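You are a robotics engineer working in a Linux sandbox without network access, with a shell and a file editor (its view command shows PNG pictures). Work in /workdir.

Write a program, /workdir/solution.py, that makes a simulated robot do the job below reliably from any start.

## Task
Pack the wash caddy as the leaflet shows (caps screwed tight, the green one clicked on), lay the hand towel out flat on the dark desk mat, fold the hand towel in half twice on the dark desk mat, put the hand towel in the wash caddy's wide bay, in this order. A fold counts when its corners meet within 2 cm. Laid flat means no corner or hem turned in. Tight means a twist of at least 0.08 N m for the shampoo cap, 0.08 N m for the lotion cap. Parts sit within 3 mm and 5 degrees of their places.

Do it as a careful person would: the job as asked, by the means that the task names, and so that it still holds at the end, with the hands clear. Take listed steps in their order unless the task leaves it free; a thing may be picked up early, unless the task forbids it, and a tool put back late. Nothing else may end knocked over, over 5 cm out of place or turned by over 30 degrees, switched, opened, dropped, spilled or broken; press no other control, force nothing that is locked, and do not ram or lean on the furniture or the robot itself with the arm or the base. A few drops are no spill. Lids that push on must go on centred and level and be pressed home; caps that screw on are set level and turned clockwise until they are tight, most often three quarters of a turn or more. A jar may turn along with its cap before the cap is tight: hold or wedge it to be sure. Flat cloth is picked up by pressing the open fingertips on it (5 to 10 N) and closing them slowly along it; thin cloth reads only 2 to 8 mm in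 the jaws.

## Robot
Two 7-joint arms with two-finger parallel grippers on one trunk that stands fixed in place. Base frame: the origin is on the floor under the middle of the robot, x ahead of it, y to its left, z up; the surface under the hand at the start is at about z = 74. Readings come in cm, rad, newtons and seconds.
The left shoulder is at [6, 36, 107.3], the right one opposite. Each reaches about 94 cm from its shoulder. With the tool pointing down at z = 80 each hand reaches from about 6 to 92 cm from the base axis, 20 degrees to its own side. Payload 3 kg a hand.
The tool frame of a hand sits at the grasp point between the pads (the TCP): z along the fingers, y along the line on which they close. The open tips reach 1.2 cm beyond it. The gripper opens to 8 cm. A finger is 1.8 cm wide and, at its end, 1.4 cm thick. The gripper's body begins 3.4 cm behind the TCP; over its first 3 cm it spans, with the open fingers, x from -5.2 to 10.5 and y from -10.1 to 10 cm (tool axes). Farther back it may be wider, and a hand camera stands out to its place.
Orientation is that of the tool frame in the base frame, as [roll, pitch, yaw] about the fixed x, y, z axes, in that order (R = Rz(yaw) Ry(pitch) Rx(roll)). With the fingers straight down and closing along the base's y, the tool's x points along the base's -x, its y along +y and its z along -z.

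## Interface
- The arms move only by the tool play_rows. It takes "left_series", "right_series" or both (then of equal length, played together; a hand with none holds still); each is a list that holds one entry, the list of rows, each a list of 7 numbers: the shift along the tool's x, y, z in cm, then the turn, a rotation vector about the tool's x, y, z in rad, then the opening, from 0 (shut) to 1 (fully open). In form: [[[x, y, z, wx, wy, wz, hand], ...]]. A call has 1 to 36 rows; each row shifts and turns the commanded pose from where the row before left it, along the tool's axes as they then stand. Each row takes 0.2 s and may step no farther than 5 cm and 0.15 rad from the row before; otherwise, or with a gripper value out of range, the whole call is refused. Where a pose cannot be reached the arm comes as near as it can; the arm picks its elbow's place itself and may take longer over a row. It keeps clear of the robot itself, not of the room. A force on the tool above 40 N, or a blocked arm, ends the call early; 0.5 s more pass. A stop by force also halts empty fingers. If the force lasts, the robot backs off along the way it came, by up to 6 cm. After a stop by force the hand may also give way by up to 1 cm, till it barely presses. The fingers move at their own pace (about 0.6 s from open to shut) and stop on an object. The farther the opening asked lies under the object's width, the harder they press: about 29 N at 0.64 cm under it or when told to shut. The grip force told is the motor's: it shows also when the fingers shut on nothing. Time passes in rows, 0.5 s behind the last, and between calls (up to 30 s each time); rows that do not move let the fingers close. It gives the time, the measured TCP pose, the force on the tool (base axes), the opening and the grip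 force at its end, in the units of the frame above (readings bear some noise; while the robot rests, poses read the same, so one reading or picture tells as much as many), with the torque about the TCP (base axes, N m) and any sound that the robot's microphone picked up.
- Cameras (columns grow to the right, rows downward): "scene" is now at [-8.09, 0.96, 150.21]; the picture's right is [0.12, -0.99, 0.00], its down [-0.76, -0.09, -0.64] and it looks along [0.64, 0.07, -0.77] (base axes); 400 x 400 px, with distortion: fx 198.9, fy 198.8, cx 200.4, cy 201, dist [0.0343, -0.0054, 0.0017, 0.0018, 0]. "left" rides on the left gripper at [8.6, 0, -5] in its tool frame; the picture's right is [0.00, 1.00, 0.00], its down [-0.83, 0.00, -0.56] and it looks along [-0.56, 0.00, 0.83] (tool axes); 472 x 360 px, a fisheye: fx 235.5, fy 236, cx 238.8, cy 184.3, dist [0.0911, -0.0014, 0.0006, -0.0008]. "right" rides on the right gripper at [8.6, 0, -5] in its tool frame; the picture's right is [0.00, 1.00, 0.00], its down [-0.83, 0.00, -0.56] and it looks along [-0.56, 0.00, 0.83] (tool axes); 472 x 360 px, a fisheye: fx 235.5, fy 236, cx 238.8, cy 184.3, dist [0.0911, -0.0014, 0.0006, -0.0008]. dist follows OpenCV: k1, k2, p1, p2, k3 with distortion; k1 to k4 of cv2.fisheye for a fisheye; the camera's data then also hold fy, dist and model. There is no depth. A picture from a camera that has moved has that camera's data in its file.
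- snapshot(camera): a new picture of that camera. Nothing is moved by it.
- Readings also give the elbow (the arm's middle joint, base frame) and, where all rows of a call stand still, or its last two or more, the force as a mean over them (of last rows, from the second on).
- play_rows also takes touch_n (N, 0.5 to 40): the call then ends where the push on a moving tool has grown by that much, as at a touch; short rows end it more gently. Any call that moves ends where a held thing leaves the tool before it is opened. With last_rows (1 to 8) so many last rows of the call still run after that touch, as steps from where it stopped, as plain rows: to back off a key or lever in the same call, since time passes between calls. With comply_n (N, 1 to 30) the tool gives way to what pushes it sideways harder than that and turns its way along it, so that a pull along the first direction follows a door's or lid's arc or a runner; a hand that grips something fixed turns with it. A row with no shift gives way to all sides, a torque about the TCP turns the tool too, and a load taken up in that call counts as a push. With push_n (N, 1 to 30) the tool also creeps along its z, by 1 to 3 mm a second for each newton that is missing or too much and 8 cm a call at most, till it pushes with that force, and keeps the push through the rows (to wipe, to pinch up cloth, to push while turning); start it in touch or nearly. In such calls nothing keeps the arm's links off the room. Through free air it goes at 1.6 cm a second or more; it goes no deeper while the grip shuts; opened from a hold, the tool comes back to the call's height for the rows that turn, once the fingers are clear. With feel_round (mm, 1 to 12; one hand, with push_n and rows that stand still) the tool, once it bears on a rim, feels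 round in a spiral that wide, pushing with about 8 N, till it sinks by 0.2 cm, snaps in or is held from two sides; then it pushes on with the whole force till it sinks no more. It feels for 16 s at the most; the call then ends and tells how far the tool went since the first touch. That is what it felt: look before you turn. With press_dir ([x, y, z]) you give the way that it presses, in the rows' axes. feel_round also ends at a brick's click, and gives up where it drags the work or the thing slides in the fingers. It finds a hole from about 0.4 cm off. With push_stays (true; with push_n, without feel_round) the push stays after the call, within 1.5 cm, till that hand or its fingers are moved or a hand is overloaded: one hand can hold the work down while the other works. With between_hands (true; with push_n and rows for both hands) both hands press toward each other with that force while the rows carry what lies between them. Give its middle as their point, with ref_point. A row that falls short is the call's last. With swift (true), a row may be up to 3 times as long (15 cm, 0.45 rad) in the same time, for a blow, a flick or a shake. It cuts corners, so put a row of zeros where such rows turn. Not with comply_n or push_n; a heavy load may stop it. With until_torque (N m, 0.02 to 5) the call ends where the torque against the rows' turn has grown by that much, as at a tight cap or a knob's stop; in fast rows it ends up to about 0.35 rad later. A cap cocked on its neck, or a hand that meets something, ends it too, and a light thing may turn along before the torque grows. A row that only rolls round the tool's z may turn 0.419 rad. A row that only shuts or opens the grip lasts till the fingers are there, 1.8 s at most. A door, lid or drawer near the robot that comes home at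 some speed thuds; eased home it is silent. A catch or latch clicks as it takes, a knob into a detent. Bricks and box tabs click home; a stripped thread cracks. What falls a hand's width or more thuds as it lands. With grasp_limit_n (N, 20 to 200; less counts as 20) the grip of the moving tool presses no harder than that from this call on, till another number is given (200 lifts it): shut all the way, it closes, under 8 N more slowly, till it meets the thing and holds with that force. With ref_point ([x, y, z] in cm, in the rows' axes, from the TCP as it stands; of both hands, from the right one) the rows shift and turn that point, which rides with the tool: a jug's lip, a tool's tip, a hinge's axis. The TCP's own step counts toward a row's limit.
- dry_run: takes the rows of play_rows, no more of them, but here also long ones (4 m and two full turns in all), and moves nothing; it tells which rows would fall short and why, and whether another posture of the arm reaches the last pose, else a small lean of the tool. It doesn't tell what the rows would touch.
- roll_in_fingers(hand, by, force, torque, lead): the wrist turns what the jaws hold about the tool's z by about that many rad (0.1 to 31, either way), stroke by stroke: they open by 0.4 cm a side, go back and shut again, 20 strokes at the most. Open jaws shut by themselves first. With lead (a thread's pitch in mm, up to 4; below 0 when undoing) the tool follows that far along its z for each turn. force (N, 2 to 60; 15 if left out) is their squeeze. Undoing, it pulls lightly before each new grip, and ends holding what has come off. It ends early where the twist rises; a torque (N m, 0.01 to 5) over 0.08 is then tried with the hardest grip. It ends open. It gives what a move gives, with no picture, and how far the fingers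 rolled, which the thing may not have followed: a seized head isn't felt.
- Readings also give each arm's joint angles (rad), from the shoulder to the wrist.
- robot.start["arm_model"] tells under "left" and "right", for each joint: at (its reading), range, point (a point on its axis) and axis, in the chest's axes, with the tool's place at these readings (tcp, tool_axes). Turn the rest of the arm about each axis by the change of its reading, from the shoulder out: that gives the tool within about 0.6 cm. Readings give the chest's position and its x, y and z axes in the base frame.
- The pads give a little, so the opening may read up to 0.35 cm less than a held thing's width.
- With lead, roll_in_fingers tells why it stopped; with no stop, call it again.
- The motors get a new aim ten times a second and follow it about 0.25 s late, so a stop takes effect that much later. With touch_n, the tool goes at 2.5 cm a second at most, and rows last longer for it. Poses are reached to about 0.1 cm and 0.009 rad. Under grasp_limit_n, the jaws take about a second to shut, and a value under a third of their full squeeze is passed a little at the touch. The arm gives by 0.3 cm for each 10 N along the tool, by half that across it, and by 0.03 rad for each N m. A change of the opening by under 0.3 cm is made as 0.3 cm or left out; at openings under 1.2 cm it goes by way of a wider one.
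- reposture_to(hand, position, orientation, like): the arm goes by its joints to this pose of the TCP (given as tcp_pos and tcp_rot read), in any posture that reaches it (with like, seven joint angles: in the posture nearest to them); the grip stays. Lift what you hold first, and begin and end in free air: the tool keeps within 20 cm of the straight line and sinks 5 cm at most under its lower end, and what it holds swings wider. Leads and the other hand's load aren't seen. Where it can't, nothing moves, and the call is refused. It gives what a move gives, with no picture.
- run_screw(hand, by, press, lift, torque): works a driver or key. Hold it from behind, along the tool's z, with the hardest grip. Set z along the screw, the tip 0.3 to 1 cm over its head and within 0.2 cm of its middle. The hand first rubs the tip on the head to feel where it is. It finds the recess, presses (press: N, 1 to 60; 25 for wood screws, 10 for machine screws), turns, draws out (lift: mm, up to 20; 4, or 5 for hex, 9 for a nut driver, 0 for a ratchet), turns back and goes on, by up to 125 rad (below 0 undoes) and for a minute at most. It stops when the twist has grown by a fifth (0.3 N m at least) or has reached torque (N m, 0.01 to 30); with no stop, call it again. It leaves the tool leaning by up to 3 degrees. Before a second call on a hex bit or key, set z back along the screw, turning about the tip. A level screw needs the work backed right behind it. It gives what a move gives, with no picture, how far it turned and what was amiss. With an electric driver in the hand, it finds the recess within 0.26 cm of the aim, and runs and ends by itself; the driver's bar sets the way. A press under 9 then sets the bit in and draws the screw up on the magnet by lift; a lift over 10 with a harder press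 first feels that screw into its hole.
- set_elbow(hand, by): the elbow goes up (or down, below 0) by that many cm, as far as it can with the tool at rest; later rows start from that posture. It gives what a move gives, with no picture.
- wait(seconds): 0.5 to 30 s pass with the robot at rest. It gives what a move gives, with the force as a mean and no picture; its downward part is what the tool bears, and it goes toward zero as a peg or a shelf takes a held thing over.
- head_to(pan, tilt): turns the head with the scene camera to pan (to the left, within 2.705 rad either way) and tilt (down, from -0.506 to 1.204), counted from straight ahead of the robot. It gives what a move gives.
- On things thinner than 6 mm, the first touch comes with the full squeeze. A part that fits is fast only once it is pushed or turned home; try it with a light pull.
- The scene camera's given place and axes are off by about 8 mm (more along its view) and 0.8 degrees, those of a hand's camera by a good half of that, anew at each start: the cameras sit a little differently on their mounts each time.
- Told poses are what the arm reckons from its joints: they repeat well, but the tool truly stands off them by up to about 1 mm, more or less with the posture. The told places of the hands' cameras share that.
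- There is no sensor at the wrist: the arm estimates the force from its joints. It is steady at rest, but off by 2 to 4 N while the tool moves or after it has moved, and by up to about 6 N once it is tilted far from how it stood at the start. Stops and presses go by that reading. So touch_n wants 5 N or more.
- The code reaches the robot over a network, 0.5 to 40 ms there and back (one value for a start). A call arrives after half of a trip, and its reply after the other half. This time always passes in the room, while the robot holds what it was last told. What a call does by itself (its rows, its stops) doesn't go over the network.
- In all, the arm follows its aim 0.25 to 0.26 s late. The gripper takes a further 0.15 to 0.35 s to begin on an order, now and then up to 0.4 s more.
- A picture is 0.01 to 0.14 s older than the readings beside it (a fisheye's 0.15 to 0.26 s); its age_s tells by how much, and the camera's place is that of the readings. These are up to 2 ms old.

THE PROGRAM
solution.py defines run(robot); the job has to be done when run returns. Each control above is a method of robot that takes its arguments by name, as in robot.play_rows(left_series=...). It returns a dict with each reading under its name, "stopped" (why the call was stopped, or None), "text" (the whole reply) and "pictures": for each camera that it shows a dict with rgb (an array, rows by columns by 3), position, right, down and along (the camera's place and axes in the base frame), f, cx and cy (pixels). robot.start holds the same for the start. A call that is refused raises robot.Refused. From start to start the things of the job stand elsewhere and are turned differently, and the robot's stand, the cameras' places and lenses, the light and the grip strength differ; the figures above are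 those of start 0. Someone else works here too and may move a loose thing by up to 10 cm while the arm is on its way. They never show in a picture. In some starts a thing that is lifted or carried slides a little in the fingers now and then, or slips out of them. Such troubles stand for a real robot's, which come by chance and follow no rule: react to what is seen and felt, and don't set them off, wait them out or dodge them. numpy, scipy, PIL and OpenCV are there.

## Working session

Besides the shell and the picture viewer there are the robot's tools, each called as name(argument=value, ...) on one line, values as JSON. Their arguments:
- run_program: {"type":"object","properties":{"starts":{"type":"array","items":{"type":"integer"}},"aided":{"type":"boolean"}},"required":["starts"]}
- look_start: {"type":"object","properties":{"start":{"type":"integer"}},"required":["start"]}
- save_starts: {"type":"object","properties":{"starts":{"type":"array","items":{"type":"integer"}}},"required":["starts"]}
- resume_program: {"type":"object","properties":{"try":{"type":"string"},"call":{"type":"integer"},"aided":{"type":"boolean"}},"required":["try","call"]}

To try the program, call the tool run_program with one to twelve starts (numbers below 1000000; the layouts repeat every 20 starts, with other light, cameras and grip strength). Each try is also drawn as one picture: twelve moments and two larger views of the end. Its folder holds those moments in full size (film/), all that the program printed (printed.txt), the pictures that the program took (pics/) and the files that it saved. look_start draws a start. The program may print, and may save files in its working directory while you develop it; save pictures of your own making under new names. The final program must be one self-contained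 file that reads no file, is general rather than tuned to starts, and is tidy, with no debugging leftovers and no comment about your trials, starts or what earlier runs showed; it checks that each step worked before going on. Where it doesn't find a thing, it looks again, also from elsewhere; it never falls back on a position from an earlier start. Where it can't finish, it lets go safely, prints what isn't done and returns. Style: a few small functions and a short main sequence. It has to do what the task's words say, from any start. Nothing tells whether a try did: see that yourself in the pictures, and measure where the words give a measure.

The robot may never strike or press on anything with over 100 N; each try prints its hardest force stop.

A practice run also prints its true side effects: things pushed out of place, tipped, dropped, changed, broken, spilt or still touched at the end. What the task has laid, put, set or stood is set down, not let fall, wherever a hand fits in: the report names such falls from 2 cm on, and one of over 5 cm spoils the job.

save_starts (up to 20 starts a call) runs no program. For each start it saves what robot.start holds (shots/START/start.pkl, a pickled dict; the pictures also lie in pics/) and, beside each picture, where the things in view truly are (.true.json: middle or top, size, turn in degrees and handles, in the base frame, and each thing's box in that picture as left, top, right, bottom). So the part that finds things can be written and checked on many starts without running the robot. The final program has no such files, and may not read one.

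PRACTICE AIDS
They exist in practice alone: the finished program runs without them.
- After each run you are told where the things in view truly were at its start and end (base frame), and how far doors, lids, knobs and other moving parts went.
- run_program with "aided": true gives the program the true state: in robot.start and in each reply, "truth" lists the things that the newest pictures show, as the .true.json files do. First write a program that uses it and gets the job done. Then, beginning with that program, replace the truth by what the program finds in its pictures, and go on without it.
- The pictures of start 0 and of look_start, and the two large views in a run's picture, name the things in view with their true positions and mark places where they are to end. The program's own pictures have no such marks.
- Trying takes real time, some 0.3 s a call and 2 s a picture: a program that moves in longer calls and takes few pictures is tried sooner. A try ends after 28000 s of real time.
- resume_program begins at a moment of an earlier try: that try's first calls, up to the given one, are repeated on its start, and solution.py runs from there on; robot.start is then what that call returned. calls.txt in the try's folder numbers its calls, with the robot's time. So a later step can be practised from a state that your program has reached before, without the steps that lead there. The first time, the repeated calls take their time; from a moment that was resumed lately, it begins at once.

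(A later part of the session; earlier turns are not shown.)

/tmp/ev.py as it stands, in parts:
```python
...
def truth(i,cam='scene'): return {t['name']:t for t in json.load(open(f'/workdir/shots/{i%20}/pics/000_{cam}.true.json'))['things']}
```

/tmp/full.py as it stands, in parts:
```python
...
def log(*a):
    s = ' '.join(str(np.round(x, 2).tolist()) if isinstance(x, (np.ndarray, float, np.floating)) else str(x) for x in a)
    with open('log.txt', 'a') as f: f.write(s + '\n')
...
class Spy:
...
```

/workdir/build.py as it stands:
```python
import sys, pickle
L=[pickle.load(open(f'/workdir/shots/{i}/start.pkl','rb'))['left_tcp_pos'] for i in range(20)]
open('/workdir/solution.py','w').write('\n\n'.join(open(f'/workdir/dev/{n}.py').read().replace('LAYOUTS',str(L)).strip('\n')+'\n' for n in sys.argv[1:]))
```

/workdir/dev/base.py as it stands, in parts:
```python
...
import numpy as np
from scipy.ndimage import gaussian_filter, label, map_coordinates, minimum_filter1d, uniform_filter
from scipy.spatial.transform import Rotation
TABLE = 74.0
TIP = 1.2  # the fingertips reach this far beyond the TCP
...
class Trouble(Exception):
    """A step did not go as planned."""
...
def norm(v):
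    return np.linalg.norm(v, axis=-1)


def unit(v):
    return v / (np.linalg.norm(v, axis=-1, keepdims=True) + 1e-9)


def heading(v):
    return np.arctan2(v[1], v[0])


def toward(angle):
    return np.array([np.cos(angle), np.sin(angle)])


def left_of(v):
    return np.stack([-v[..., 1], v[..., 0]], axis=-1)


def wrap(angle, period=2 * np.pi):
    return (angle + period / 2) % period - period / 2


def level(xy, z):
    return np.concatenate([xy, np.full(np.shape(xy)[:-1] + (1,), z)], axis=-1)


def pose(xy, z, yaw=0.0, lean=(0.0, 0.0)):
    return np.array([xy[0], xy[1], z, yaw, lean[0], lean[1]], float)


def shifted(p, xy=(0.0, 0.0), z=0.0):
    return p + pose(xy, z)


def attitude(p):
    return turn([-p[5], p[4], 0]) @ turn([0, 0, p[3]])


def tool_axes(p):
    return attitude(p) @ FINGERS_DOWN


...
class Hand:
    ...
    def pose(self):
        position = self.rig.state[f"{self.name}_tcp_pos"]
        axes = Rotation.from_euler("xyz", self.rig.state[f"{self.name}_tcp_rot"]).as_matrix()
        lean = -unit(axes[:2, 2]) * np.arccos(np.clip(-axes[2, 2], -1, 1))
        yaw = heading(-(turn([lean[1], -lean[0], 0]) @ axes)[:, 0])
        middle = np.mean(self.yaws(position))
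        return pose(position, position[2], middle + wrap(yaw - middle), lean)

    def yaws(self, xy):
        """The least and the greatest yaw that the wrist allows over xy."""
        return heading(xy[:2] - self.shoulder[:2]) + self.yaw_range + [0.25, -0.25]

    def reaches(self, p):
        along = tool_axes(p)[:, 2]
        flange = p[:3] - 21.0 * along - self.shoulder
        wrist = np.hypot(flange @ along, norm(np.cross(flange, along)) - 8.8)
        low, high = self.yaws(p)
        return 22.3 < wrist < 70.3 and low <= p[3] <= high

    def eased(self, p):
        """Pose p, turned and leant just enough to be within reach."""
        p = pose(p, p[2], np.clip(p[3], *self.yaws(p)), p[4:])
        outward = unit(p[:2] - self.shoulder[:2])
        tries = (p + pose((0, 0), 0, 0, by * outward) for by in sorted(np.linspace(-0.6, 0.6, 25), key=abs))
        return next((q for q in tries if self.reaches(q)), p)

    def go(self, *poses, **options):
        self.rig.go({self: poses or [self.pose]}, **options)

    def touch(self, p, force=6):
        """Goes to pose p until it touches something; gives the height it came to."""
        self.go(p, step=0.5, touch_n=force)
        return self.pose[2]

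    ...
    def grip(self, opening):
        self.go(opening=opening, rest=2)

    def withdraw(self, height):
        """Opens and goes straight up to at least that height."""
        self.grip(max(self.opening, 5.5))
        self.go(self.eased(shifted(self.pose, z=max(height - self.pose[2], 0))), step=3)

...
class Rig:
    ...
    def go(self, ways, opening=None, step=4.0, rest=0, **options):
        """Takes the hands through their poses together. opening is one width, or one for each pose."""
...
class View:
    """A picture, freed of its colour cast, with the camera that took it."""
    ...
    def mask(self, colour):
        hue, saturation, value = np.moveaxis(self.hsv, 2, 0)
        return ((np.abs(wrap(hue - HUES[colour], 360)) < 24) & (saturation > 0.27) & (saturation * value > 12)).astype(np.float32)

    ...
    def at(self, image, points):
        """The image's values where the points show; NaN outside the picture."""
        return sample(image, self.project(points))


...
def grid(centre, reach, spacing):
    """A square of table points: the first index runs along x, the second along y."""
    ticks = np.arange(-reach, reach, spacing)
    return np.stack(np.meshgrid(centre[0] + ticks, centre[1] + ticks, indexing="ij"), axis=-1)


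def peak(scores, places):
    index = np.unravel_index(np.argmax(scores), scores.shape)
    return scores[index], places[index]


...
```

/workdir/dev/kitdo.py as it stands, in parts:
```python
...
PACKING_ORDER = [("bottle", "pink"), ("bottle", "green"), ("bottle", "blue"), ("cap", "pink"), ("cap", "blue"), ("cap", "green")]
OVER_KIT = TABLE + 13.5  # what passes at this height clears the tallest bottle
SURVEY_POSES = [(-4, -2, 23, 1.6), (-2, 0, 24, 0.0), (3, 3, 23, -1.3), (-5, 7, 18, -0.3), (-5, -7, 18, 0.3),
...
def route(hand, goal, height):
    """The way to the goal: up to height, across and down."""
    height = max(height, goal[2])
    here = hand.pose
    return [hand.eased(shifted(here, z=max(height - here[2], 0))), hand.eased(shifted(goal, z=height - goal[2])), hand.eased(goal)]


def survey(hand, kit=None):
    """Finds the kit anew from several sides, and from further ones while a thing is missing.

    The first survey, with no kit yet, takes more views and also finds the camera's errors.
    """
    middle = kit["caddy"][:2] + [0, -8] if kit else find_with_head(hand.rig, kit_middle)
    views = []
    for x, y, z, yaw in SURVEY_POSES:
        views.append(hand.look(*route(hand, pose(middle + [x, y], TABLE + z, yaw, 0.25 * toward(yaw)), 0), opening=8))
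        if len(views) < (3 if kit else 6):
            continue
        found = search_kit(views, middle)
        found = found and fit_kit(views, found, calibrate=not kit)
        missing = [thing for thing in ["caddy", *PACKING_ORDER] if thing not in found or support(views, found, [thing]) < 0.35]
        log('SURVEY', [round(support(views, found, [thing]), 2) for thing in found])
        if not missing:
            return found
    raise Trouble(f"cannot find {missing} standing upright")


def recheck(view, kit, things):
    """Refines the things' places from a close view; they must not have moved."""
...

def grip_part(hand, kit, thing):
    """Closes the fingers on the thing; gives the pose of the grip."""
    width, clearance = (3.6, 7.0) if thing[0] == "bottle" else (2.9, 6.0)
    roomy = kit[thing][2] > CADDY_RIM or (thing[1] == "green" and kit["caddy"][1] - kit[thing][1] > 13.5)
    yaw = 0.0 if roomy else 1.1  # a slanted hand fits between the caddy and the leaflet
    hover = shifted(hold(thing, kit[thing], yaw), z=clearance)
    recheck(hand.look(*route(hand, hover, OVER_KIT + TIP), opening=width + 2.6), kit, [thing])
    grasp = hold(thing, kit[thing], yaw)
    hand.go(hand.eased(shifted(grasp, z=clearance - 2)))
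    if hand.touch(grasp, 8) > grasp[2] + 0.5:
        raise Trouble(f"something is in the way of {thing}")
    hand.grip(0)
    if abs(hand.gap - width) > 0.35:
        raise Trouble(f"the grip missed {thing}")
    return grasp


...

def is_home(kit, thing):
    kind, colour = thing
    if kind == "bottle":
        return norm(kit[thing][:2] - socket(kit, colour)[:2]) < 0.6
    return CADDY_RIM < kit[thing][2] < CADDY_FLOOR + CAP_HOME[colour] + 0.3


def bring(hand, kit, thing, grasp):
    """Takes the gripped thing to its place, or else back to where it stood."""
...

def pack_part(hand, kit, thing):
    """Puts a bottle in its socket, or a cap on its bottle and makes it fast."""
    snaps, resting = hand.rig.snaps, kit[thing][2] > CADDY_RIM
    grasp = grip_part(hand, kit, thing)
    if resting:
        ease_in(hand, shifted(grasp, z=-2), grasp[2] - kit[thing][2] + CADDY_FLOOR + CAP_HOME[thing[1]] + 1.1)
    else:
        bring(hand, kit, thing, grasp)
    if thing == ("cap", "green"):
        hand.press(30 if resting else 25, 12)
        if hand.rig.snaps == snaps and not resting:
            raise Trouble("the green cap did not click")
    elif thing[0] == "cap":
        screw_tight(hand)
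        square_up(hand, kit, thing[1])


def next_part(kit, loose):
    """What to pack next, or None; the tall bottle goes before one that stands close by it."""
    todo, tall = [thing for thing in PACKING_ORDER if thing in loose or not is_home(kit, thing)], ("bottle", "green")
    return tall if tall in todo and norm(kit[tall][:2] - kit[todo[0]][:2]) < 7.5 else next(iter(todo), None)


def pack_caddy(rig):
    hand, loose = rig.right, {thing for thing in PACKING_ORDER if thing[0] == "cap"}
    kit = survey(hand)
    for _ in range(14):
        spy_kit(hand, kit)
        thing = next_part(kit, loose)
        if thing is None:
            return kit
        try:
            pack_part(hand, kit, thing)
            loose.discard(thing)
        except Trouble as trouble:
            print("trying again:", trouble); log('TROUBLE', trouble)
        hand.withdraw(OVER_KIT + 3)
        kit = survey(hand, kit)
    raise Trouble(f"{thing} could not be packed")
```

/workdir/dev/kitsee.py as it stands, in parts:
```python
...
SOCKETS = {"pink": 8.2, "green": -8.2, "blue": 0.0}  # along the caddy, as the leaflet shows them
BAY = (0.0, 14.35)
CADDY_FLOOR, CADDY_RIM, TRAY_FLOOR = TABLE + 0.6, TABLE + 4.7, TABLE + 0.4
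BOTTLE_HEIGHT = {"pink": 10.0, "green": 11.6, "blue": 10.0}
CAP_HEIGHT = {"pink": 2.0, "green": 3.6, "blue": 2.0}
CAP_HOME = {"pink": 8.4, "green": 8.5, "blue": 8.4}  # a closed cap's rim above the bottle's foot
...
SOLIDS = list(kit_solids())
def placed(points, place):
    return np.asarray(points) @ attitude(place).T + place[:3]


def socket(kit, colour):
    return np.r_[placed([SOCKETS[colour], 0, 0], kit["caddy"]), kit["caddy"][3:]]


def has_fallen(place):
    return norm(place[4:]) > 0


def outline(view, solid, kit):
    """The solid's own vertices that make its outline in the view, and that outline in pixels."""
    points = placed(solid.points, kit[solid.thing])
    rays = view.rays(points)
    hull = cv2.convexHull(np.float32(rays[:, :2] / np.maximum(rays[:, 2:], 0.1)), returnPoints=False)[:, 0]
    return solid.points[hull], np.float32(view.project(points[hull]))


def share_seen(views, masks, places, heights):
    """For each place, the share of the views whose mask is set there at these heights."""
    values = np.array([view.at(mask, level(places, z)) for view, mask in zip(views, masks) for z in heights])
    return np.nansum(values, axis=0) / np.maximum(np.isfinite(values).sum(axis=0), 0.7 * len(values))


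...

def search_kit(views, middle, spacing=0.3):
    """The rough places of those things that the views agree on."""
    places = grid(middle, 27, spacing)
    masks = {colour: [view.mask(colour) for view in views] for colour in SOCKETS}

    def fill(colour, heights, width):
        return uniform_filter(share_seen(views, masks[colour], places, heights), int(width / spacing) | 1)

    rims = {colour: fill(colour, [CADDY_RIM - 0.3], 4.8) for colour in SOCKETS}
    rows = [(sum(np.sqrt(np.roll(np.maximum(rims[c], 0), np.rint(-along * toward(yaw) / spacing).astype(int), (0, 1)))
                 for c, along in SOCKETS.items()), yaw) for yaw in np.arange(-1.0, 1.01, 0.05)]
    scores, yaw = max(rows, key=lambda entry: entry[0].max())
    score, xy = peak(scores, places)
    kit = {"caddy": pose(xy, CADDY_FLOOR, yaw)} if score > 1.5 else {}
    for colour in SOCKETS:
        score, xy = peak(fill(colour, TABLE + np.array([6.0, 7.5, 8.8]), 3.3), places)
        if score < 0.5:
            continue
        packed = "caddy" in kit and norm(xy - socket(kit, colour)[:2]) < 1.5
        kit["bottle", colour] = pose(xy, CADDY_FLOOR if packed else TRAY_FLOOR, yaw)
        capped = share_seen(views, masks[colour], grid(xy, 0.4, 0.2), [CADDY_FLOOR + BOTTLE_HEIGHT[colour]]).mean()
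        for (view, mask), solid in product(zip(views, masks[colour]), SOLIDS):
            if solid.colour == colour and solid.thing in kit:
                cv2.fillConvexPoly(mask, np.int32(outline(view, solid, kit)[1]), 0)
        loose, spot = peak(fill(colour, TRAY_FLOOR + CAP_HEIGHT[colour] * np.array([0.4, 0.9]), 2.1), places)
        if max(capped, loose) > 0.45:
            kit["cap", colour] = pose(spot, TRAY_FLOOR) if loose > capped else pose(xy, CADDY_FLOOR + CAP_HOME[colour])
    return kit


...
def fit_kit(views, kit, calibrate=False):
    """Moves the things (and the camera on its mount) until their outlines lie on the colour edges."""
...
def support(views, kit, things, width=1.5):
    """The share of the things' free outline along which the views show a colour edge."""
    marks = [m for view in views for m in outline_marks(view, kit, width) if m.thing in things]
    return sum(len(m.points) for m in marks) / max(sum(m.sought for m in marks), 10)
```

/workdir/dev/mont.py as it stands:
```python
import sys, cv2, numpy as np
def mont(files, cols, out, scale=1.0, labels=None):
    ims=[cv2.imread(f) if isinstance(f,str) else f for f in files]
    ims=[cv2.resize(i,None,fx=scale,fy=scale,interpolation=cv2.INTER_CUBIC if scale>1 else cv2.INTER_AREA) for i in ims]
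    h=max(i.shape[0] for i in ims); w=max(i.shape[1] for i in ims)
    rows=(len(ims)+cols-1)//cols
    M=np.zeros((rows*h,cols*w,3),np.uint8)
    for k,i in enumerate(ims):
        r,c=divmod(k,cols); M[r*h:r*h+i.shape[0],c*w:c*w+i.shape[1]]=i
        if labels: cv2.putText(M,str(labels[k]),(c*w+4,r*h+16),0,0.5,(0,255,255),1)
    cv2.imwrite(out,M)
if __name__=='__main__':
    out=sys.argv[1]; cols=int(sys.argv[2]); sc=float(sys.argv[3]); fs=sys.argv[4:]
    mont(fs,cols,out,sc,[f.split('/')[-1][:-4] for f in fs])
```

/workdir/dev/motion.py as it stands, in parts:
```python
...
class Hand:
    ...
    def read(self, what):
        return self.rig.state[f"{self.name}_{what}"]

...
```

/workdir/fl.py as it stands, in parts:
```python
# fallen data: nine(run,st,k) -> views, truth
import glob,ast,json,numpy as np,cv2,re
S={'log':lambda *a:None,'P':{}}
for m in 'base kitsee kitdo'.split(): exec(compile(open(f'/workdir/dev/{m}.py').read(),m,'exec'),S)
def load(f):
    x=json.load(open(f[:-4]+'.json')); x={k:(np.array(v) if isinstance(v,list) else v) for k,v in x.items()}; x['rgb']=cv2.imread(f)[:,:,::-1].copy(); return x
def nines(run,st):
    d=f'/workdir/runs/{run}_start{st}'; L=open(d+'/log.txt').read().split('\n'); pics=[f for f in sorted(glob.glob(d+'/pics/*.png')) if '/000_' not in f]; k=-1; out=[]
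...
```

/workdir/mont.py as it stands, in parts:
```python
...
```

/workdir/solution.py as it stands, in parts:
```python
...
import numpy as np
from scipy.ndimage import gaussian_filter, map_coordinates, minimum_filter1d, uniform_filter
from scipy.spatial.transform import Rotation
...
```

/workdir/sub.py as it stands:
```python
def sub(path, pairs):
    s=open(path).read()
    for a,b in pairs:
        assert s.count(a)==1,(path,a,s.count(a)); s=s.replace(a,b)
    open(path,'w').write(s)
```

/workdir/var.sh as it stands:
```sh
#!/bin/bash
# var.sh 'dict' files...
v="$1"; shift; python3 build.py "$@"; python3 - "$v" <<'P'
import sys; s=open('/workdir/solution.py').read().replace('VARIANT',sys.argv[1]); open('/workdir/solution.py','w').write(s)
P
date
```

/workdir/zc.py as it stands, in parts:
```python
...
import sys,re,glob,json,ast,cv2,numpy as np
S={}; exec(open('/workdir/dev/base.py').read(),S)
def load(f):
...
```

```bash
cd /workdir && grep -h SURVEY runs/038_*/log.txt runs/040_*/log.txt | python3 -c "
import sys,ast,numpy as np,re
v=[min(map(float,re.findall(r'[01]\.\d+',l))) for l in sys.stdin]
print(len(v),np.percentile(v,[0,1,2,5,10,25,50]))"; ls runs/039_start141/ runs/039_start141/pics | head -50; head -40 runs/039_start141/calls.txt | cut -c1-200
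```

```text
113 [0.43   0.4412 0.45   0.57   0.58   0.59   0.77  ]
runs/039_start141/:
calls.txt
film
film.png
pics
printed.txt
solution.py

runs/039_start141/pics:
000_left.json
000_left.png
000_right.json
000_right.png
000_scene.json
000_scene.png
001_scene.json
001_scene.png
003_right.json
003_right.png
006_right.json
006_right.png
008_right.json
008_right.png
011_right.json
011_right.png
013_right.json
013_right.png
016_right.json
016_right.png
019_right.json
019_right.png
032_right.json
032_right.png
034_right.json
034_right.png
037_right.json
037_right.png
040_right.json
040_right.png
053_right.json
053_right.png
055_right.json
055_right.png
058_right.json
058_right.png
061_right.json
061_right.png
079_right.json
079_right.png
082_right.json
1 0.0 s snapshot
2 4.0 s play_rows
3 4.1 s snapshot
4 8.1 s play_rows
5 8.1 s snapshot
6 11.7 s play_rows
7 11.7 s snapshot
8 14.7 s play_rows
9 14.7 s snapshot
10 17.1 s play_rows
11 17.1 s snapshot
12 20.9 s play_rows
13 20.9 s snapshot
14 28.4 s play_rows
15 28.4 s snapshot
16 29.4 s play_rows
17 32.1 s play_rows
18 33.8 s play_rows
19 34.8 s play_rows
20 37.5 s play_rows
21 40.6 s play_rows
22 42.2 s play_rows
23 43.3 s play_rows
24 47.4 s play_rows
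25 47.4 s snapshot
26 51.4 s play_rows
27 51.5 s snapshot
28 55.0 s play_rows
29 55.1 s snapshot
30 60.2 s play_rows
31 60.2 s snapshot
32 61.2 s play_rows
33 63.8 s play_rows
34 65.3 s play_rows
35 66.2 s play_rows
36 68.6 s play_rows
37 71.7 s play_rows
38 73.2 s play_rows
39 74.4 s play_rows
40 78.5 s play_rows
```

```bash
cd /workdir && for s in $(ls runs | grep 038_ | head -3); do echo $s; grep -h SURVEY runs/$s/log.txt | sed 's/np.float64//g; s/[()]//g'; done; grep -h SURVEY runs/038_*/log.txt | sed 's/np.float64//g; s/[()]//g; s/SURVEY//' | python3 -c "
import sys,ast,numpy as np
v=np.array([x for x in map(ast.literal_eval,map(str.strip,sys.stdin)) if len(x)==7])
print(len(v)); print(np.percentile(v,[0,2,10,50],axis=0).round(2))"
```

```text
038_start111
SURVEY [0.91, 0.97, 0.88, 0.91, 0.97, 0.98, 1.0]
SURVEY [1.0, 0.8, 1.0, 0.97, 0.96, 0.95, 1.0]
SURVEY [0.99, 0.77, 1.0, 1.0, 1.0, 0.95, 1.0]
SURVEY [0.98, 0.76, 0.99, 1.0, 1.0, 0.97, 1.0]
SURVEY [0.98, 0.74, 0.59, 1.0, 1.0, 1.0, 1.0]
SURVEY [0.98, 0.8, 0.57, 1.0, 1.0, 0.95, 1.0]
SURVEY [0.99, 0.7, 0.59, 1.0, 1.0, 0.96, 1.0]
SURVEY [0.97, 0.76, 0.58, 1.0, 1.0, 0.89, 1.0]
038_start112
SURVEY [0.92, 0.98, 0.98, 0.91, 0.92, 0.93, 0.98]
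SURVEY [1.0, 0.85, 1.0, 0.98, 0.96, 0.9, 1.0]
SURVEY [0.99, 0.85, 1.0, 0.97, 0.98, 0.9, 1.0]
SURVEY [0.98, 0.85, 1.0, 0.94, 1.0, 0.86, 1.0]
SURVEY [0.95, 0.76, 0.7, 0.97, 1.0, 0.97, 1.0]
SURVEY [0.96, 0.78, 0.72, 0.94, 0.98, 1.0, 1.0]
SURVEY [1.0, 0.8, 0.74, 1.0, 1.0, 1.0, 1.0]
SURVEY [0.98, 0.77, 0.72, 1.0, 1.0, 0.92, 1.0]
038_start113
SURVEY [0.91, 0.97, 0.81, 0.9, 0.98, 0.9, 1.0]
SURVEY [1.0, 0.8, 1.0, 1.0, 0.97, 0.93, 1.0]
SURVEY [1.0, 0.77, 0.97, 0.97, 0.97, 0.93, 1.0]
SURVEY [0.95, 0.77, 1.0, 1.0, 1.0, 0.97, 1.0]
SURVEY [0.96, 0.74, 1.0, 1.0, 1.0, 0.87, 1.0]
SURVEY [0.96, 0.76, 0.57, 1.0, 0.99, 0.9, 1.0]
SURVEY [0.99, 0.75, 0.59, 1.0, 1.0, 0.84, 1.0]
SURVEY [0.98, 0.76, 0.58, 1.0, 1.0, 0.83, 1.0]
SURVEY [0.99, 0.76, 0.58, 1.0, 1.0, 0.83, 1.0]
101
[[0.89 0.69 0.43 0.89 0.92 0.73 0.96]
 [0.91 0.7  0.45 0.9  0.93 0.8  0.99]
 [0.92 0.74 0.58 0.93 0.96 0.83 1.  ]
 [0.98 0.8  0.77 1.   0.99 0.94 1.  ]]
```

```bash
cd /workdir && python3 - <<'E'
from sub import sub
sub('dev/base.py',[("gaussian_filter, label, map","gaussian_filter, map")])
sub('dev/kitsee.py',[
('''def search_kit(views, middle, spacing=0.3):
    """The rough places of those things that the views agree on."""''',
'''def search_kit(views, middle, fallen, spacing=0.3):
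    """The rough places of those things that the views agree on; those of the fallen bottles are given."""'''),
('''        if score < 0.5:
            continue
        packed = "caddy" in kit and norm(xy - socket(kit, colour)[:2]) < 1.5
        kit["bottle", colour] = pose(xy, CADDY_FLOOR if packed else TRAY_FLOOR, yaw)
        capped = share_seen(views, masks[colour], grid(xy, 0.4, 0.2), [CADDY_FLOOR + BOTTLE_HEIGHT[colour]]).mean()
''','''        if score < 0.5 and colour not in fallen:
            continue
        packed = "caddy" in kit and xy[1] > kit["caddy"][1] - 4
        kit["bottle", colour] = fallen.get(colour, pose(xy, CADDY_FLOOR if packed else TRAY_FLOOR, yaw))
        capped = packed * share_seen(views, masks[colour], grid(xy, 0.4, 0.2), [CADDY_FLOOR + BOTTLE_HEIGHT[colour]]).mean()
'''),
])
s=open('dev/kitsee.py').read()
s+='''

def stands(views, kit, colour):
    """Whether the bottle plainly shows upright."""
    return ("bottle", colour) in kit and support(views, kit, [("bottle", colour)]) > (0.35 if is_home(kit, ("bottle", colour)) else 0.72)


def fallen_place(views, middle, kit, colour):
    """The place of a bottle that lies or leans, or None: along the longest lump of its colour, neck where that fits best."""
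    thing, places, heights = ("bottle", colour), grid(middle, 27, 0.5), np.arange(TABLE, TABLE + 12, 0.5)
    masks = [cv2.morphologyEx(view.mask(colour), cv2.MORPH_CLOSE, np.ones((35, 35))) for view in views]  # closed over the label
    beside_socket = norm(places - socket(kit, colour)[:2]) > 3
    filled = uniform_filter(np.dstack([share_seen(views, masks, places, [z]) * beside_socket for z in heights]), 7, mode="constant")

    def lump(p):
        step = np.rint(6 * attitude(p)[:, 2]).astype(int)
        return filled + np.roll(filled, step, (0, 1, 2)) + np.roll(filled, -step, (0, 1, 2))

    best = max((pose((0, 0), 0, yaw, lean * toward(yaw)) for lean, yaw in product((0.4, 0.7, 1.1, 1.5), np.arange(0, 6.2, 0.26))),
               key=lambda p: lump(p).max())
    centre = peak(lump(best), np.stack([level(places, z) for z in heights], axis=2))[1]
    ways = (best, best - pose((0, 0), 0, 0, np.pi * unit(best[4:])))
    fits = [fit_kit(views, {"caddy": kit["caddy"], thing: np.r_[centre - 4.4 * attitude(p)[:, 2], p[3:]]}) for p in ways]
    scores = [support(views, fit, [thing]) * (0.15 < norm(fit[thing][4:]) < 2.1) for fit in fits]
    log('FALLEN', colour, scores, [fit[thing].round(2).tolist() for fit in fits])
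    return fits[np.argmax(scores)][thing] if max(scores) > 0.6 else None


def shows_label(view, kit, thing):
    """Whether the upright bottle's label is on the side toward the robot."""
    place = pose(kit[thing], kit[thing][2], wrap(kit[thing][3], np.pi / 2))
    face = placed([(-1.8, y, z) for y, z in product((-0.7, 0, 0.7), (5.5, 6, 6.5))], place)
    log('LABEL', np.nan_to_num(view.at(view.mask(thing[1]), face)).mean())
    return np.nan_to_num(view.at(view.mask(thing[1]), face)).mean() < 0.7
'''
home='''def is_home(kit, thing):
    kind, colour = thing
    if kind == "bottle":
        return norm(kit[thing][:2] - socket(kit, colour)[:2]) < 0.6
    return CADDY_RIM < kit[thing][2] < CADDY_FLOOR + CAP_HOME[colour] + 0.3


'''
s=s.replace('def outline(view',home+'def outline(view')
open('dev/kitsee.py','w').write(s)
sub('dev/kitdo.py',[(home,''),
('''        found = search_kit(views, middle)
        found = found and fit_kit(views, found, calibrate=not kit)
''','''        found = search_kit(views, middle, {})
        found = found and fit_kit(views, found, calibrate=not kit)
        doubts = [colour for colour in SOCKETS if "caddy" in found and not stands(views, found, colour)]
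        if doubts and len(views) < 6:
            continue
        if fallen := {colour: place for colour in doubts if (place := fallen_place(views, middle, found, colour)) is not None}:
            found = fit_kit(views, search_kit(views, middle, fallen))
'''),
('cannot find {missing} standing upright','cannot find {missing}'),
('''    hand.go(hand.eased(shifted(grasp, z=clearance - 2)))
    if hand.touch(grasp, 8) > grasp[2] + 0.5:
        raise Trouble(f"something is in the way of {thing}")
    hand.grip(0)
    if abs(hand.gap - width) > 0.35:
        raise Trouble(f"the grip missed {thing}")
    return grasp
''','''    hand.go(hand.eased(shifted(grasp, z=clearance - 2)))
    close_on(hand, thing, grasp)
    return grasp, view
'''),
('''def grip_part(hand, kit, thing):
    """Closes the fingers on the thing; gives the pose of the grip."""
    width, clearance = (3.6, 7.0) if thing[0] == "bottle" else (2.9, 6.0)
''','''def close_on(hand, thing, grasp):
    if hand.touch(grasp, 8) > grasp[2] + 0.5:
        raise Trouble(f"something is in the way of {thing}")
    hand.grip(0)
    if abs(hand.gap - WIDTH[thing[0]]) > 0.35:
        raise Trouble(f"the grip missed {thing}")


def grip_part(hand, kit, thing):
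    """Takes hold of an upright thing; gives the pose of the grip and the view from above it."""
    clearance = 7.0 if thing[0] == "bottle" else 6.0
'''),
('''    recheck(hand.look(*route(hand, hover, OVER_KIT + TIP), opening=width + 2.6), kit, [thing])
''','''    view = hand.look(*route(hand, hover, OVER_KIT + TIP), opening=WIDTH[thing[0]] + 2.6)
    recheck(view, kit, [thing])
'''),
('''OVER_KIT = TABLE''','''WIDTH = {"bottle": 3.6, "cap": 2.9}
LEAFLET = [(15 + 0.36 * z, y, z) for y in range(-14, 10) for z in (0, 5, 10)]  # its front, as seen from the middle socket
OVER_KIT = TABLE'''),
('''    snaps, resting = hand.rig.snaps, kit[thing][2] > CADDY_RIM
    grasp = grip_part(hand, kit, thing)
    if resting:
''','''    snaps, resting = hand.rig.snaps, kit[thing][2] > CADDY_RIM
    grasp, view = grip_part(hand, kit, thing)
    if thing[0] == "bottle" and not shows_label(view, kit, thing):
        stand_in_bay(hand, kit, grasp[2] - kit[thing][2], 0.25)
    elif resting:
'''),
('''def pack_part(hand''','''def set_in_bay(hand, kit, spot, height, yaw, lean):
    """Carries the gripped bottle to that spot of the caddy and lowers it, from about height above the floor, until it rests."""
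    goal = pose(placed([*spot, 0], kit["caddy"]), CADDY_FLOOR + height, yaw, lean * toward(yaw))
    high = OVER_KIT + 9
    hand.go(shifted(hand.pose, z=1.5), step=1.0)
    hand.go(*route(hand, pose(goal, high, yaw), high), hand.eased(shifted(goal, z=high - goal[2])), hand.eased(shifted(goal, z=4)))
    if not hand.holds:
        raise Trouble("the bottle slipped out of the fingers")
    hand.touch(hand.eased(shifted(goal, z=-1.5)))
    hand.grip(7)


def stand_in_bay(hand, kit, height, lean):
    """Stands the gripped bottle in the bay with the hand turned to the left, and backs the hand off it."""
    set_in_bay(hand, kit, (2, 13.25), height, np.pi / 2, lean)
    hand.go(hand.eased(shifted(hand.pose, (0, 3 * np.sin(lean)), 7)), step=2)


def has_room(p, obstacles):
    """Whether the fingers, the hand's body and its camera can come down to pose p between these points."""
    x, y, z = ((obstacles - p[:3]) @ tool_axes(p)).T
    fingers = (np.abs(x) < 1.1) & (np.abs(np.abs(y) - 3.4) < 0.9) & (z < TIP + 0.1)
    body = ((np.abs(x) < 3.5) & (np.abs(y) < 10.3)) | ((np.abs(x - 2.6) < 8.2) & (np.abs(y) < 3.5))
    return not np.any(fingers | (body & (z < -3.2)))


def fallen_grip(hand, kit, thing):
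    """A grip with room across a fallen bottle, best near its top and with the camera on that side; or None."""
    obstacles = np.vstack([placed(LEAFLET, kit["caddy"]), *(placed(solid.points, kit[solid.thing]) for solid in SOLIDS)])
    for height, side, roll in product((7.3, 4.4, 1.8), (1, -1), (0, 0.2, -0.2, 0.35, -0.35)):
        point, way = placed([0, 0, height], kit[thing]), -side * unit(kit[thing][4:])
        yaw = np.mean(hand.yaws(point))
        grasp = pose(point, point[2], yaw + wrap(heading(way) - yaw), roll * left_of(way) - 0.1 * side * way)
        grasp[:3] -= TIP * tool_axes(grasp)[:, 2]
        if hand.reaches(grasp) and has_room(grasp, obstacles):
            return grasp, height, side


def raise_bottle(hand, kit, thing):
    """Stands a fallen bottle up in the bay, or lays it there if the grip doesn't allow that."""
    if not (grip := fallen_grip(hand, kit, thing)):
        raise Trouble(f"there is no room to grip the fallen {thing}")
    grasp, height, side = grip
    tilt = norm(kit[thing][4:])
    log('RAISE', grasp, height, side, tilt)
    hover = np.r_[grasp[:3] - 7 * tool_axes(grasp)[:, 2], grasp[3:]]
    recheck(hand.look(*route(hand, hover, OVER_KIT + TIP), opening=5.5), kit, [thing])
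    close_on(hand, thing, grasp)
    if height > 7 and (side > 0 or tilt < 0.7):
        stand_in_bay(hand, kit, height + TIP * np.cos(tilt), side * min(tilt - 0.2, 1.4))
    else:
        set_in_bay(hand, kit, BAY, 3.0, 0.0, side * (tilt - 0.1 - np.pi / 2))


def pack_part(hand'''),
('''def next_part(kit, loose):
    """What to pack next, or None; the tall bottle goes before one that stands close by it."""
    todo, tall = [thing for thing in PACKING_ORDER if thing in loose or not is_home(kit, thing)], ("bottle", "green")
    return tall if tall in todo and norm(kit[tall][:2] - kit[todo[0]][:2]) < 7.5 else next(iter(todo), None)
''','''def next_part(hand, kit, loose):
    """What to pack next, or None; among the bottles, one that is in the way goes first."""
    todo = [thing for thing in PACKING_ORDER if thing in loose or not is_home(kit, thing)]

    def rank(thing):
        if thing[0] == "cap":
            return 5
        if kit[thing][1] > kit["caddy"][1] + 4:
            return 0
        if has_fallen(kit[thing]):
            return 1 if fallen_grip(hand, kit, thing) else 4
        return 2 if thing[1] == "green" and norm(kit[thing][:2] - kit[todo[0]][:2]) < 7.5 else 3

    return min(todo, key=rank, default=None)
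'''),
('for _ in range(14):','for _ in range(20):'),
('next_part(kit, loose)\n        if','next_part(hand, kit, loose)\n        if'),
('            pack_part(hand, kit, thing)\n','            (raise_bottle if has_fallen(kit[thing]) else pack_part)(hand, kit, thing)\n'),
])
E
cat > f7.py <<'E'
from fl import *
import sys,time,pickle
from multiprocessing import Pool
globals().update({k:v for k,v in S.items() if not k.startswith('__')})
NAMES={('bottle','pink'):'shampoo bottle',('bottle','green'):'mist bottle',('bottle','blue'):'lotion bottle',('cap','pink'):'shampoo cap',('cap','green'):'mist cap',('cap','blue'):'lotion cap'}
class R: pass
def one(a):
    st,k=a
    ps,mount,T=nines('040',st)[k]
    r=R(); r.start=pickle.load(open(f'shots/{st}/start.pkl','rb')); hand=Rig(r).right; hand.mount[:]=mount
    it=iter(ps); n=[0]
    def look(*a,**k): n[0]+=1; return View(load(next(it)),hand.mount)
    hand.look=look; mid=load(ps[1])['position'][:2]+[10,8]
    try: kit=survey(hand,{'caddy':pose(mid,0)})
    except Trouble as t: return f'{st} {k} {t}'
    o=f'{st} {k} n{n[0]} '
    for t in PACKING_ORDER:
        c=placed([0,0,(BOTTLE_HEIGHT if t[0]=='bottle' else CAP_HEIGHT)[t[1]]/2],kit[t]); e=norm(c-T[NAMES[t]]['centre'])
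        o+=f"{t[0][0]}{t[1][0]}:{T[NAMES[t]].get('tilt',0):.0f}/{np.degrees(norm(kit[t][4:])):.0f} e{e:.1f}  "
    o+=str(next_part(hand,kit,set()))
    for t in PACKING_ORDER[:3]:
        if has_fallen(kit[t]):
            g=fallen_grip(hand,kit,t); o+=f"\n     {t} {g and (g[0].round(2).tolist(),*g[1:])}"
    return o
with Pool(2) as p:
    for o in p.map(one,[(st,k) for st in (0,1,2,4,6,8,9,10,13,17,18,19) for k in (0,1)]): print(o)
E
python3 f7.py
```

```text
multiprocessing.pool.RemoteTraceback: 
"""
Traceback (most recent call last):
  File "/workdir/f7.py", line 9, in one
    ps,mount,T=nines('040',st)[k]
               ~~~~~~~~~~~~~~~^^^
IndexError: list index out of range
"""

The above exception was the direct cause of the following exception:

Traceback (most recent call last):
  File "/workdir/f7.py", line 26, in <module>
    for o in p.map(one,[(st,k) for st in (0,1,2,4,6,8,9,10,13,17,18,19) for k in (0,1)]): print(o)
             ~~~~~^^^^^^^^^^^^^^^^^^^^^^^^^^^^^^^^^^^^^^^^^^^^^^^^^^^^^^^^^^^^^^^^^^^^^^
IndexError: list index out of range
```

```bash
cd /workdir && sed -i "s/for st in (0,1,2,4,6,8,9,10,13,17,18,19) for k in (0,1)\]/for st in (0,1,2,4,6,8,9,10,13,17,18,19) for k in range(len(nines('040',st)))]/" f7.py && python3 f7.py
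```

```text
0 0 n6 bp:90/90 e0.3  bg:0/0 e0.2  bb:0/0 e0.2  cp:0/0 e0.2  cb:0/0 e0.2  cg:0/0 e0.2  ('bottle', 'pink')
     ('bottle', 'pink') ([42.01, -36.13, 77.82, 1.26, -0.03, -0.1], 7.3, 1)
0 1 n6 bp:90/90 e0.3  bg:0/0 e0.2  bb:0/0 e0.2  cp:0/0 e0.2  cb:0/0 e0.2  cg:0/0 e0.2  ('bottle', 'pink')
     ('bottle', 'pink') ([42.02, -36.13, 77.83, 1.26, -0.03, -0.1], 7.3, 1)
2 0 n6 bp:0/0 e0.1  bg:0/0 e0.2  bb:85/85 e0.2  cp:0/0 e0.2  cb:0/0 e0.1  cg:0/0 e0.1  ('bottle', 'blue')
     ('bottle', 'blue') ([57.27, -41.67, 78.2, 1.93, 0.04, -0.09], 7.3, 1)
2 1 n6 bp:0/0 e0.2  bg:0/0 e0.2  bb:85/85 e0.2  cp:0/0 e0.2  cb:0/0 e0.1  cg:0/0 e0.1  ('bottle', 'blue')
     ('bottle', 'blue') ([57.29, -41.67, 78.22, 1.93, 0.04, -0.09], 7.3, 1)
4 0 n3 bp:0/0 e0.1  bg:0/0 e0.1  bb:0/0 e0.2  cp:0/0 e0.2  cb:0/0 e0.1  cg:0/0 e0.2  ('bottle', 'green')
4 1 n3 bp:0/0 e0.1  bg:0/0 e0.2  bb:0/0 e0.2  cp:0/0 e0.2  cb:0/0 e0.1  cg:0/0 e0.2  ('bottle', 'green')
6 0 n6 bp:84/84 e0.1  bg:0/0 e0.1  bb:0/0 e0.1  cp:0/0 e0.2  cb:0/0 e0.1  cg:0/0 e0.2  ('bottle', 'green')
     ('bottle', 'pink') None
6 1 n6 bp:84/84 e0.1  bg:0/0 e0.1  bb:0/0 e0.1  cp:0/0 e0.2  cb:0/0 e0.1  cg:0/0 e0.1  ('bottle', 'green')
     ('bottle', 'pink') None
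8 0 n6 bp:0/0 e0.1  bg:0/0 e0.1  bb:90/90 e0.1  cp:0/0 e0.1  cb:0/0 e0.1  cg:0/0 e0.1  ('bottle', 'blue')
     ('bottle', 'blue') ([71.81, -46.05, 77.13, 1.64, 0.01, -0.1], 7.3, 1)
8 1 n6 bp:0/0 e0.1  bg:0/0 e0.1  bb:90/89 e0.1  cp:0/0 e0.1  cb:90/0 e0.5  cg:0/0 e0.1  ('bottle', 'blue')
     ('bottle', 'blue') ([71.8, -46.05, 77.15, 1.63, 0.01, -0.1], 7.3, 1)
9 0 n6 bp:90/89 e0.2  bg:30/30 e0.2  bb:0/0 e0.2  cp:0/0 e0.2  cb:0/0 e0.2  cg:0/0 e0.2  ('bottle', 'pink')
     ('bottle', 'pink') ([38.78, -33.15, 77.57, 0.0, 0.1, 0.0], 7.3, -1)
     ('bottle', 'green') ([48.14, -32.93, 82.97, 3.15, 0.1, 0.0], 7.3, 1)
9 1 n6 bp:90/89 e0.3  bg:30/29 e0.3  bb:0/0 e0.2  cp:0/0 e0.2  cb:0/0 e0.2  cg:0/0 e0.2  ('bottle', 'pink')
     ('bottle', 'pink') ([38.84, -33.23, 77.63, 0.0, 0.1, 0.0], 7.3, -1)
     ('bottle', 'green') ([48.16, -32.98, 83.07, 3.16, 0.1, 0.0], 7.3, 1)
10 0 n6 bp:0/0 e0.1  bg:33/32 e0.2  bb:0/0 e0.1  cp:0/0 e0.1  cb:0/0 e0.1  cg:0/0 e0.1  ('bottle', 'green')
     ('bottle', 'green') ([58.49, -37.24, 82.91, 3.09, 0.1, -0.01], 7.3, 1)
10 1 n6 bp:0/0 e0.1  bg:33/32 e0.3  bb:0/0 e0.1  cp:0/0 e0.2  cb:90/0 e0.6  cg:0/0 e0.1  ('bottle', 'green')
     ('bottle', 'green') ([58.51, -37.22, 82.88, 3.09, 0.1, -0.0], 7.3, 1)
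13 0 n3 bp:0/0 e0.1  bg:0/0 e0.1  bb:0/0 e0.1  cp:0/0 e0.1  cb:0/0 e0.2  cg:0/0 e0.1  ('bottle', 'green')
13 1 n3 bp:0/0 e0.1  bg:0/0 e0.1  bb:0/0 e0.1  cp:0/0 e0.2  cb:90/0 e0.5  cg:0/0 e0.1  ('bottle', 'green')
17 0 n6 bp:0/0 e0.1  bg:0/0 e0.1  bb:90/90 e0.1  cp:0/0 e0.1  cb:0/0 e0.1  cg:0/0 e0.1  ('bottle', 'blue')
     ('bottle', 'blue') ([56.49, -45.8, 77.51, 1.09, -0.05, -0.09], 7.3, 1)
17 1 n6 bp:0/0 e0.1  bg:0/0 e0.1  bb:90/90 e0.1  cp:0/0 e0.1  cb:0/0 e0.1  cg:0/0 e0.1  ('bottle', 'blue')
     ('bottle', 'blue') ([56.51, -45.81, 77.42, 1.09, -0.05, -0.09], 7.3, 1)
18 0 n6 bp:23/22 e0.2  bg:0/0 e0.2  bb:0/0 e0.2  cp:0/0 e0.2  cb:0/0 e0.2  cg:0/0 e0.2  ('bottle', 'pink')
     ('bottle', 'pink') ([49.68, -36.71, 83.27, -1.56, -0.0, 0.1], 7.3, 1)
18 1 n6 bp:23/22 e0.2  bg:0/0 e0.2  bb:0/0 e0.2  cp:0/0 e0.2  cb:0/0 e0.2  cg:0/0 e0.2  ('bottle', 'pink')
     ('bottle', 'pink') ([49.69, -36.69, 83.26, -1.57, -0.0, 0.1], 7.3, 1)
19 0 n6 bp:0/0 e0.0  bg:90/89 e0.2  bb:0/0 e0.1  cp:0/0 e0.1  cb:0/0 e0.1  cg:0/0 e0.1  ('bottle', 'green')
     ('bottle', 'green') ([54.16, -55.56, 77.45, 1.0, 0.11, -0.19], 7.3, 1)
19 1 n6 bp:0/0 e0.0  bg:90/89 e0.2  bb:0/0 e0.1  cp:0/0 e0.1  cb:0/0 e0.1  cg:0/0 e0.1  ('bottle', 'green')
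     ('bottle', 'green') ([54.19, -55.54, 77.45, 1.0, 0.11, -0.19], 7.3, 1)
```

```bash
cd /workdir && cat > dev/xr.py <<'E'
_next_part = next_part
def next_part(hand, kit, loose):
    thing = _next_part(hand, kit, loose)
    log('NEXT', thing, kit.get(thing), [(t['name'], t['centre'], t.get('yaw'), t.get('tilt')) for t in hand.rig.robot.truth.values() if 'bottle' in t['name']])
    return thing if thing and thing[0] == 'bottle' else None
def run(robot):
    rig = Rig(Spy(robot))
    try:
        if rig.right.pose[2] < TABLE + 16: rig.right.withdraw(OVER_KIT + 3)
        pack_caddy(rig)
    except Trouble as t:
        log('GIVE UP', t); print('give up', t)
E
./var.sh "{}" base dbg kitsee kitdo xr
```

```text
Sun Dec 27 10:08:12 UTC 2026
```

resume_program(try="039_start142", call=54, aided=true)

```text
start 142: the program ran to its end; ended at 753 s after 293 calls; force stops 0; side effects: none; picture: runs/041_start142/film.png
truly, at the start (base frame, cm): shampoo bottle middle [45.0, -32.8, 79.4], turned -90.0 degrees; lotion bottle middle [62.0, -32.8, 79.4], turned -90.0 degrees; mist bottle middle [53.5, -32.8, 80.2], turned -90.0 degrees; shampoo cap middle [53.5, -39.5, 75.4], turned -90.0 degrees; lotion cap middle [45.0, -39.5, 75.4], turned -90.0 degrees; mist cap middle [62.0, -39.5, 76.2], turned -90.0 degrees; hand towel middle [54.9, 26.5, 76.6], its own corners [[47.3, 36.1, 74.3], [59.6, 33.6, 74.3], [69.5, 22.6, 74.6], [53.3, 33.6, 76.8]], 23% lying open; dark desk mat top [58.5, 4.0, 74.0], turned -90.0 degrees; wash caddy's wide bay top [53.5, -7.4, 74.6], turned -90.0 degrees; bottle tray middle [53.5, -36.0, 74.6], turned -90.0 degrees; wash caddy middle [53.5, -12.0, 76.3], turned -90.0 degrees; wash caddy leaflet middle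 [82.3, -11.5, 87.3], turned -92.0 degrees; socket bar switch middle [93.9, 29.8, 82.1], turned to -6.0 degrees (shut -6.0, open 6.0)
truly, at the end (base frame, cm): shampoo bottle middle [61.6, -21.9, 79.6], turned -90.0 degrees; lotion bottle middle [70.6, -34.4, 76.3], turned -141.0 degrees; mist bottle middle [45.4, -21.9, 80.4], turned -90.0 degrees; shampoo cap middle [53.5, -39.5, 75.4], turned -90.0 degrees; lotion cap middle [45.0, -39.5, 75.4], turned -90.0 degrees; mist cap middle [62.0, -39.5, 76.2], turned -90.0 degrees; hand towel middle [54.9, 26.5, 76.6], its own corners [[47.3, 36.1, 74.3], [59.6, 33.6, 74.3], [69.5, 22.6, 74.6], [53.3, 33.6, 76.8]], 23% lying open; dark desk mat top [58.5, 4.0, 74.0], turned -90.0 degrees; wash caddy's wide bay top [53.5, -7.4, 74.6], turned -90.0 degrees; bottle tray middle [53.5, -36.0, 74.6], turned -90.0 degrees; wash caddy middle [53.5, -12.0, 76.3], turned -90.0 degrees; wash caddy leaflet middle [82.3, -11.5, 87.3], turned -92.0 degrees; socket bar switch middle [93.9, 29.8, 82.1], turned to -6.0 degrees (shut -6.0, open 6.0)
truly, parts that move: socket bar switch turns from -6 (shut) to 6 (open) degrees: -6 at the start, -6 to -6 on the way, -6 at the end
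trying again: there is no room to grip the fallen ('bottle', 'blue')
trying again: there is no room to grip the fallen ('bottle', 'blue')
trying again: there is no room to grip the fallen ('bottle', 'blue')
trying again: there is no room to grip the fallen ('bottle', 'blue')
trying again: there is no room to grip the fallen ('bottle', 'blue')
trying again: there is no room to grip the fallen ('bottle', 'blue')
trying again: there is no room to grip the fallen ('bottle', 'blue')
trying again: there is no room to grip the fallen ('bottle', 'blue')
trying again: there is no room to grip the fallen ('bottle', 'blue')
trying again: there is no room to grip the fallen ('bottle', 'blue')
trying again: there is no room to grip the fallen ('bottle', 'blue')
trying again: there is no room to grip the fallen ('bottle', 'blue')
trying again: there is no room to grip the fallen ('bottle', 'blue')
trying again: there is no room to grip the fallen ('bottle', 'blue')
trying again: there is no room to grip the fallen ('bottle', 'blue')
trying again: there is no room to grip the fallen ('bottle', 'blue')
trying again: there is no room to grip the fallen ('bottle', 'blue')
trying again: there is no room to grip the fallen ('bottle', 'blue')
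trying again: there is no room to grip the fallen ('bottle', 'blue')
trying again: there is no room to grip the fallen ('bottle', 'blue')
give up ('bottle', 'blue') could not be packed
```

```bash
cd /workdir && grep -E "NEXT|FALLEN" runs/041_start142/log.txt | head -3 | cut -c1-400; ls runs/041_start142/pics/*right.png | sed -n 2,7p | xargs python3 mont.py v/a.png 3 1.0
```

```text
FALLEN blue [np.float64(0.7740112994350282), np.float64(0.939209726443769)] [[72.91, -37.27, 75.96, 2.4, -0.91, 1.12], [67.65, -30.83, 77.07, 2.1, 1.07, -1.32]]
NEXT ('bottle', 'blue') [67.65, -30.83, 77.07, 2.1, 1.07, -1.32] [('shampoo bottle', [61.6, -21.9, 79.6], -90.0, 0), ('lotion bottle', [70.6, -34.4, 76.3], -141.0, 97), ('mist bottle', [45.4, -21.9, 80.4], -90.0, 0), ('bottle tray', [53.5, -36.0, 74.6], -90.0, 0)]
FALLEN blue [np.float64(0.7084468664850136), np.float64(0.8529411764705882)] [[72.98, -37.23, 75.87, 2.4, -0.91, 1.11], [67.67, -30.85, 77.05, 2.12, 1.1, -1.31]]
```

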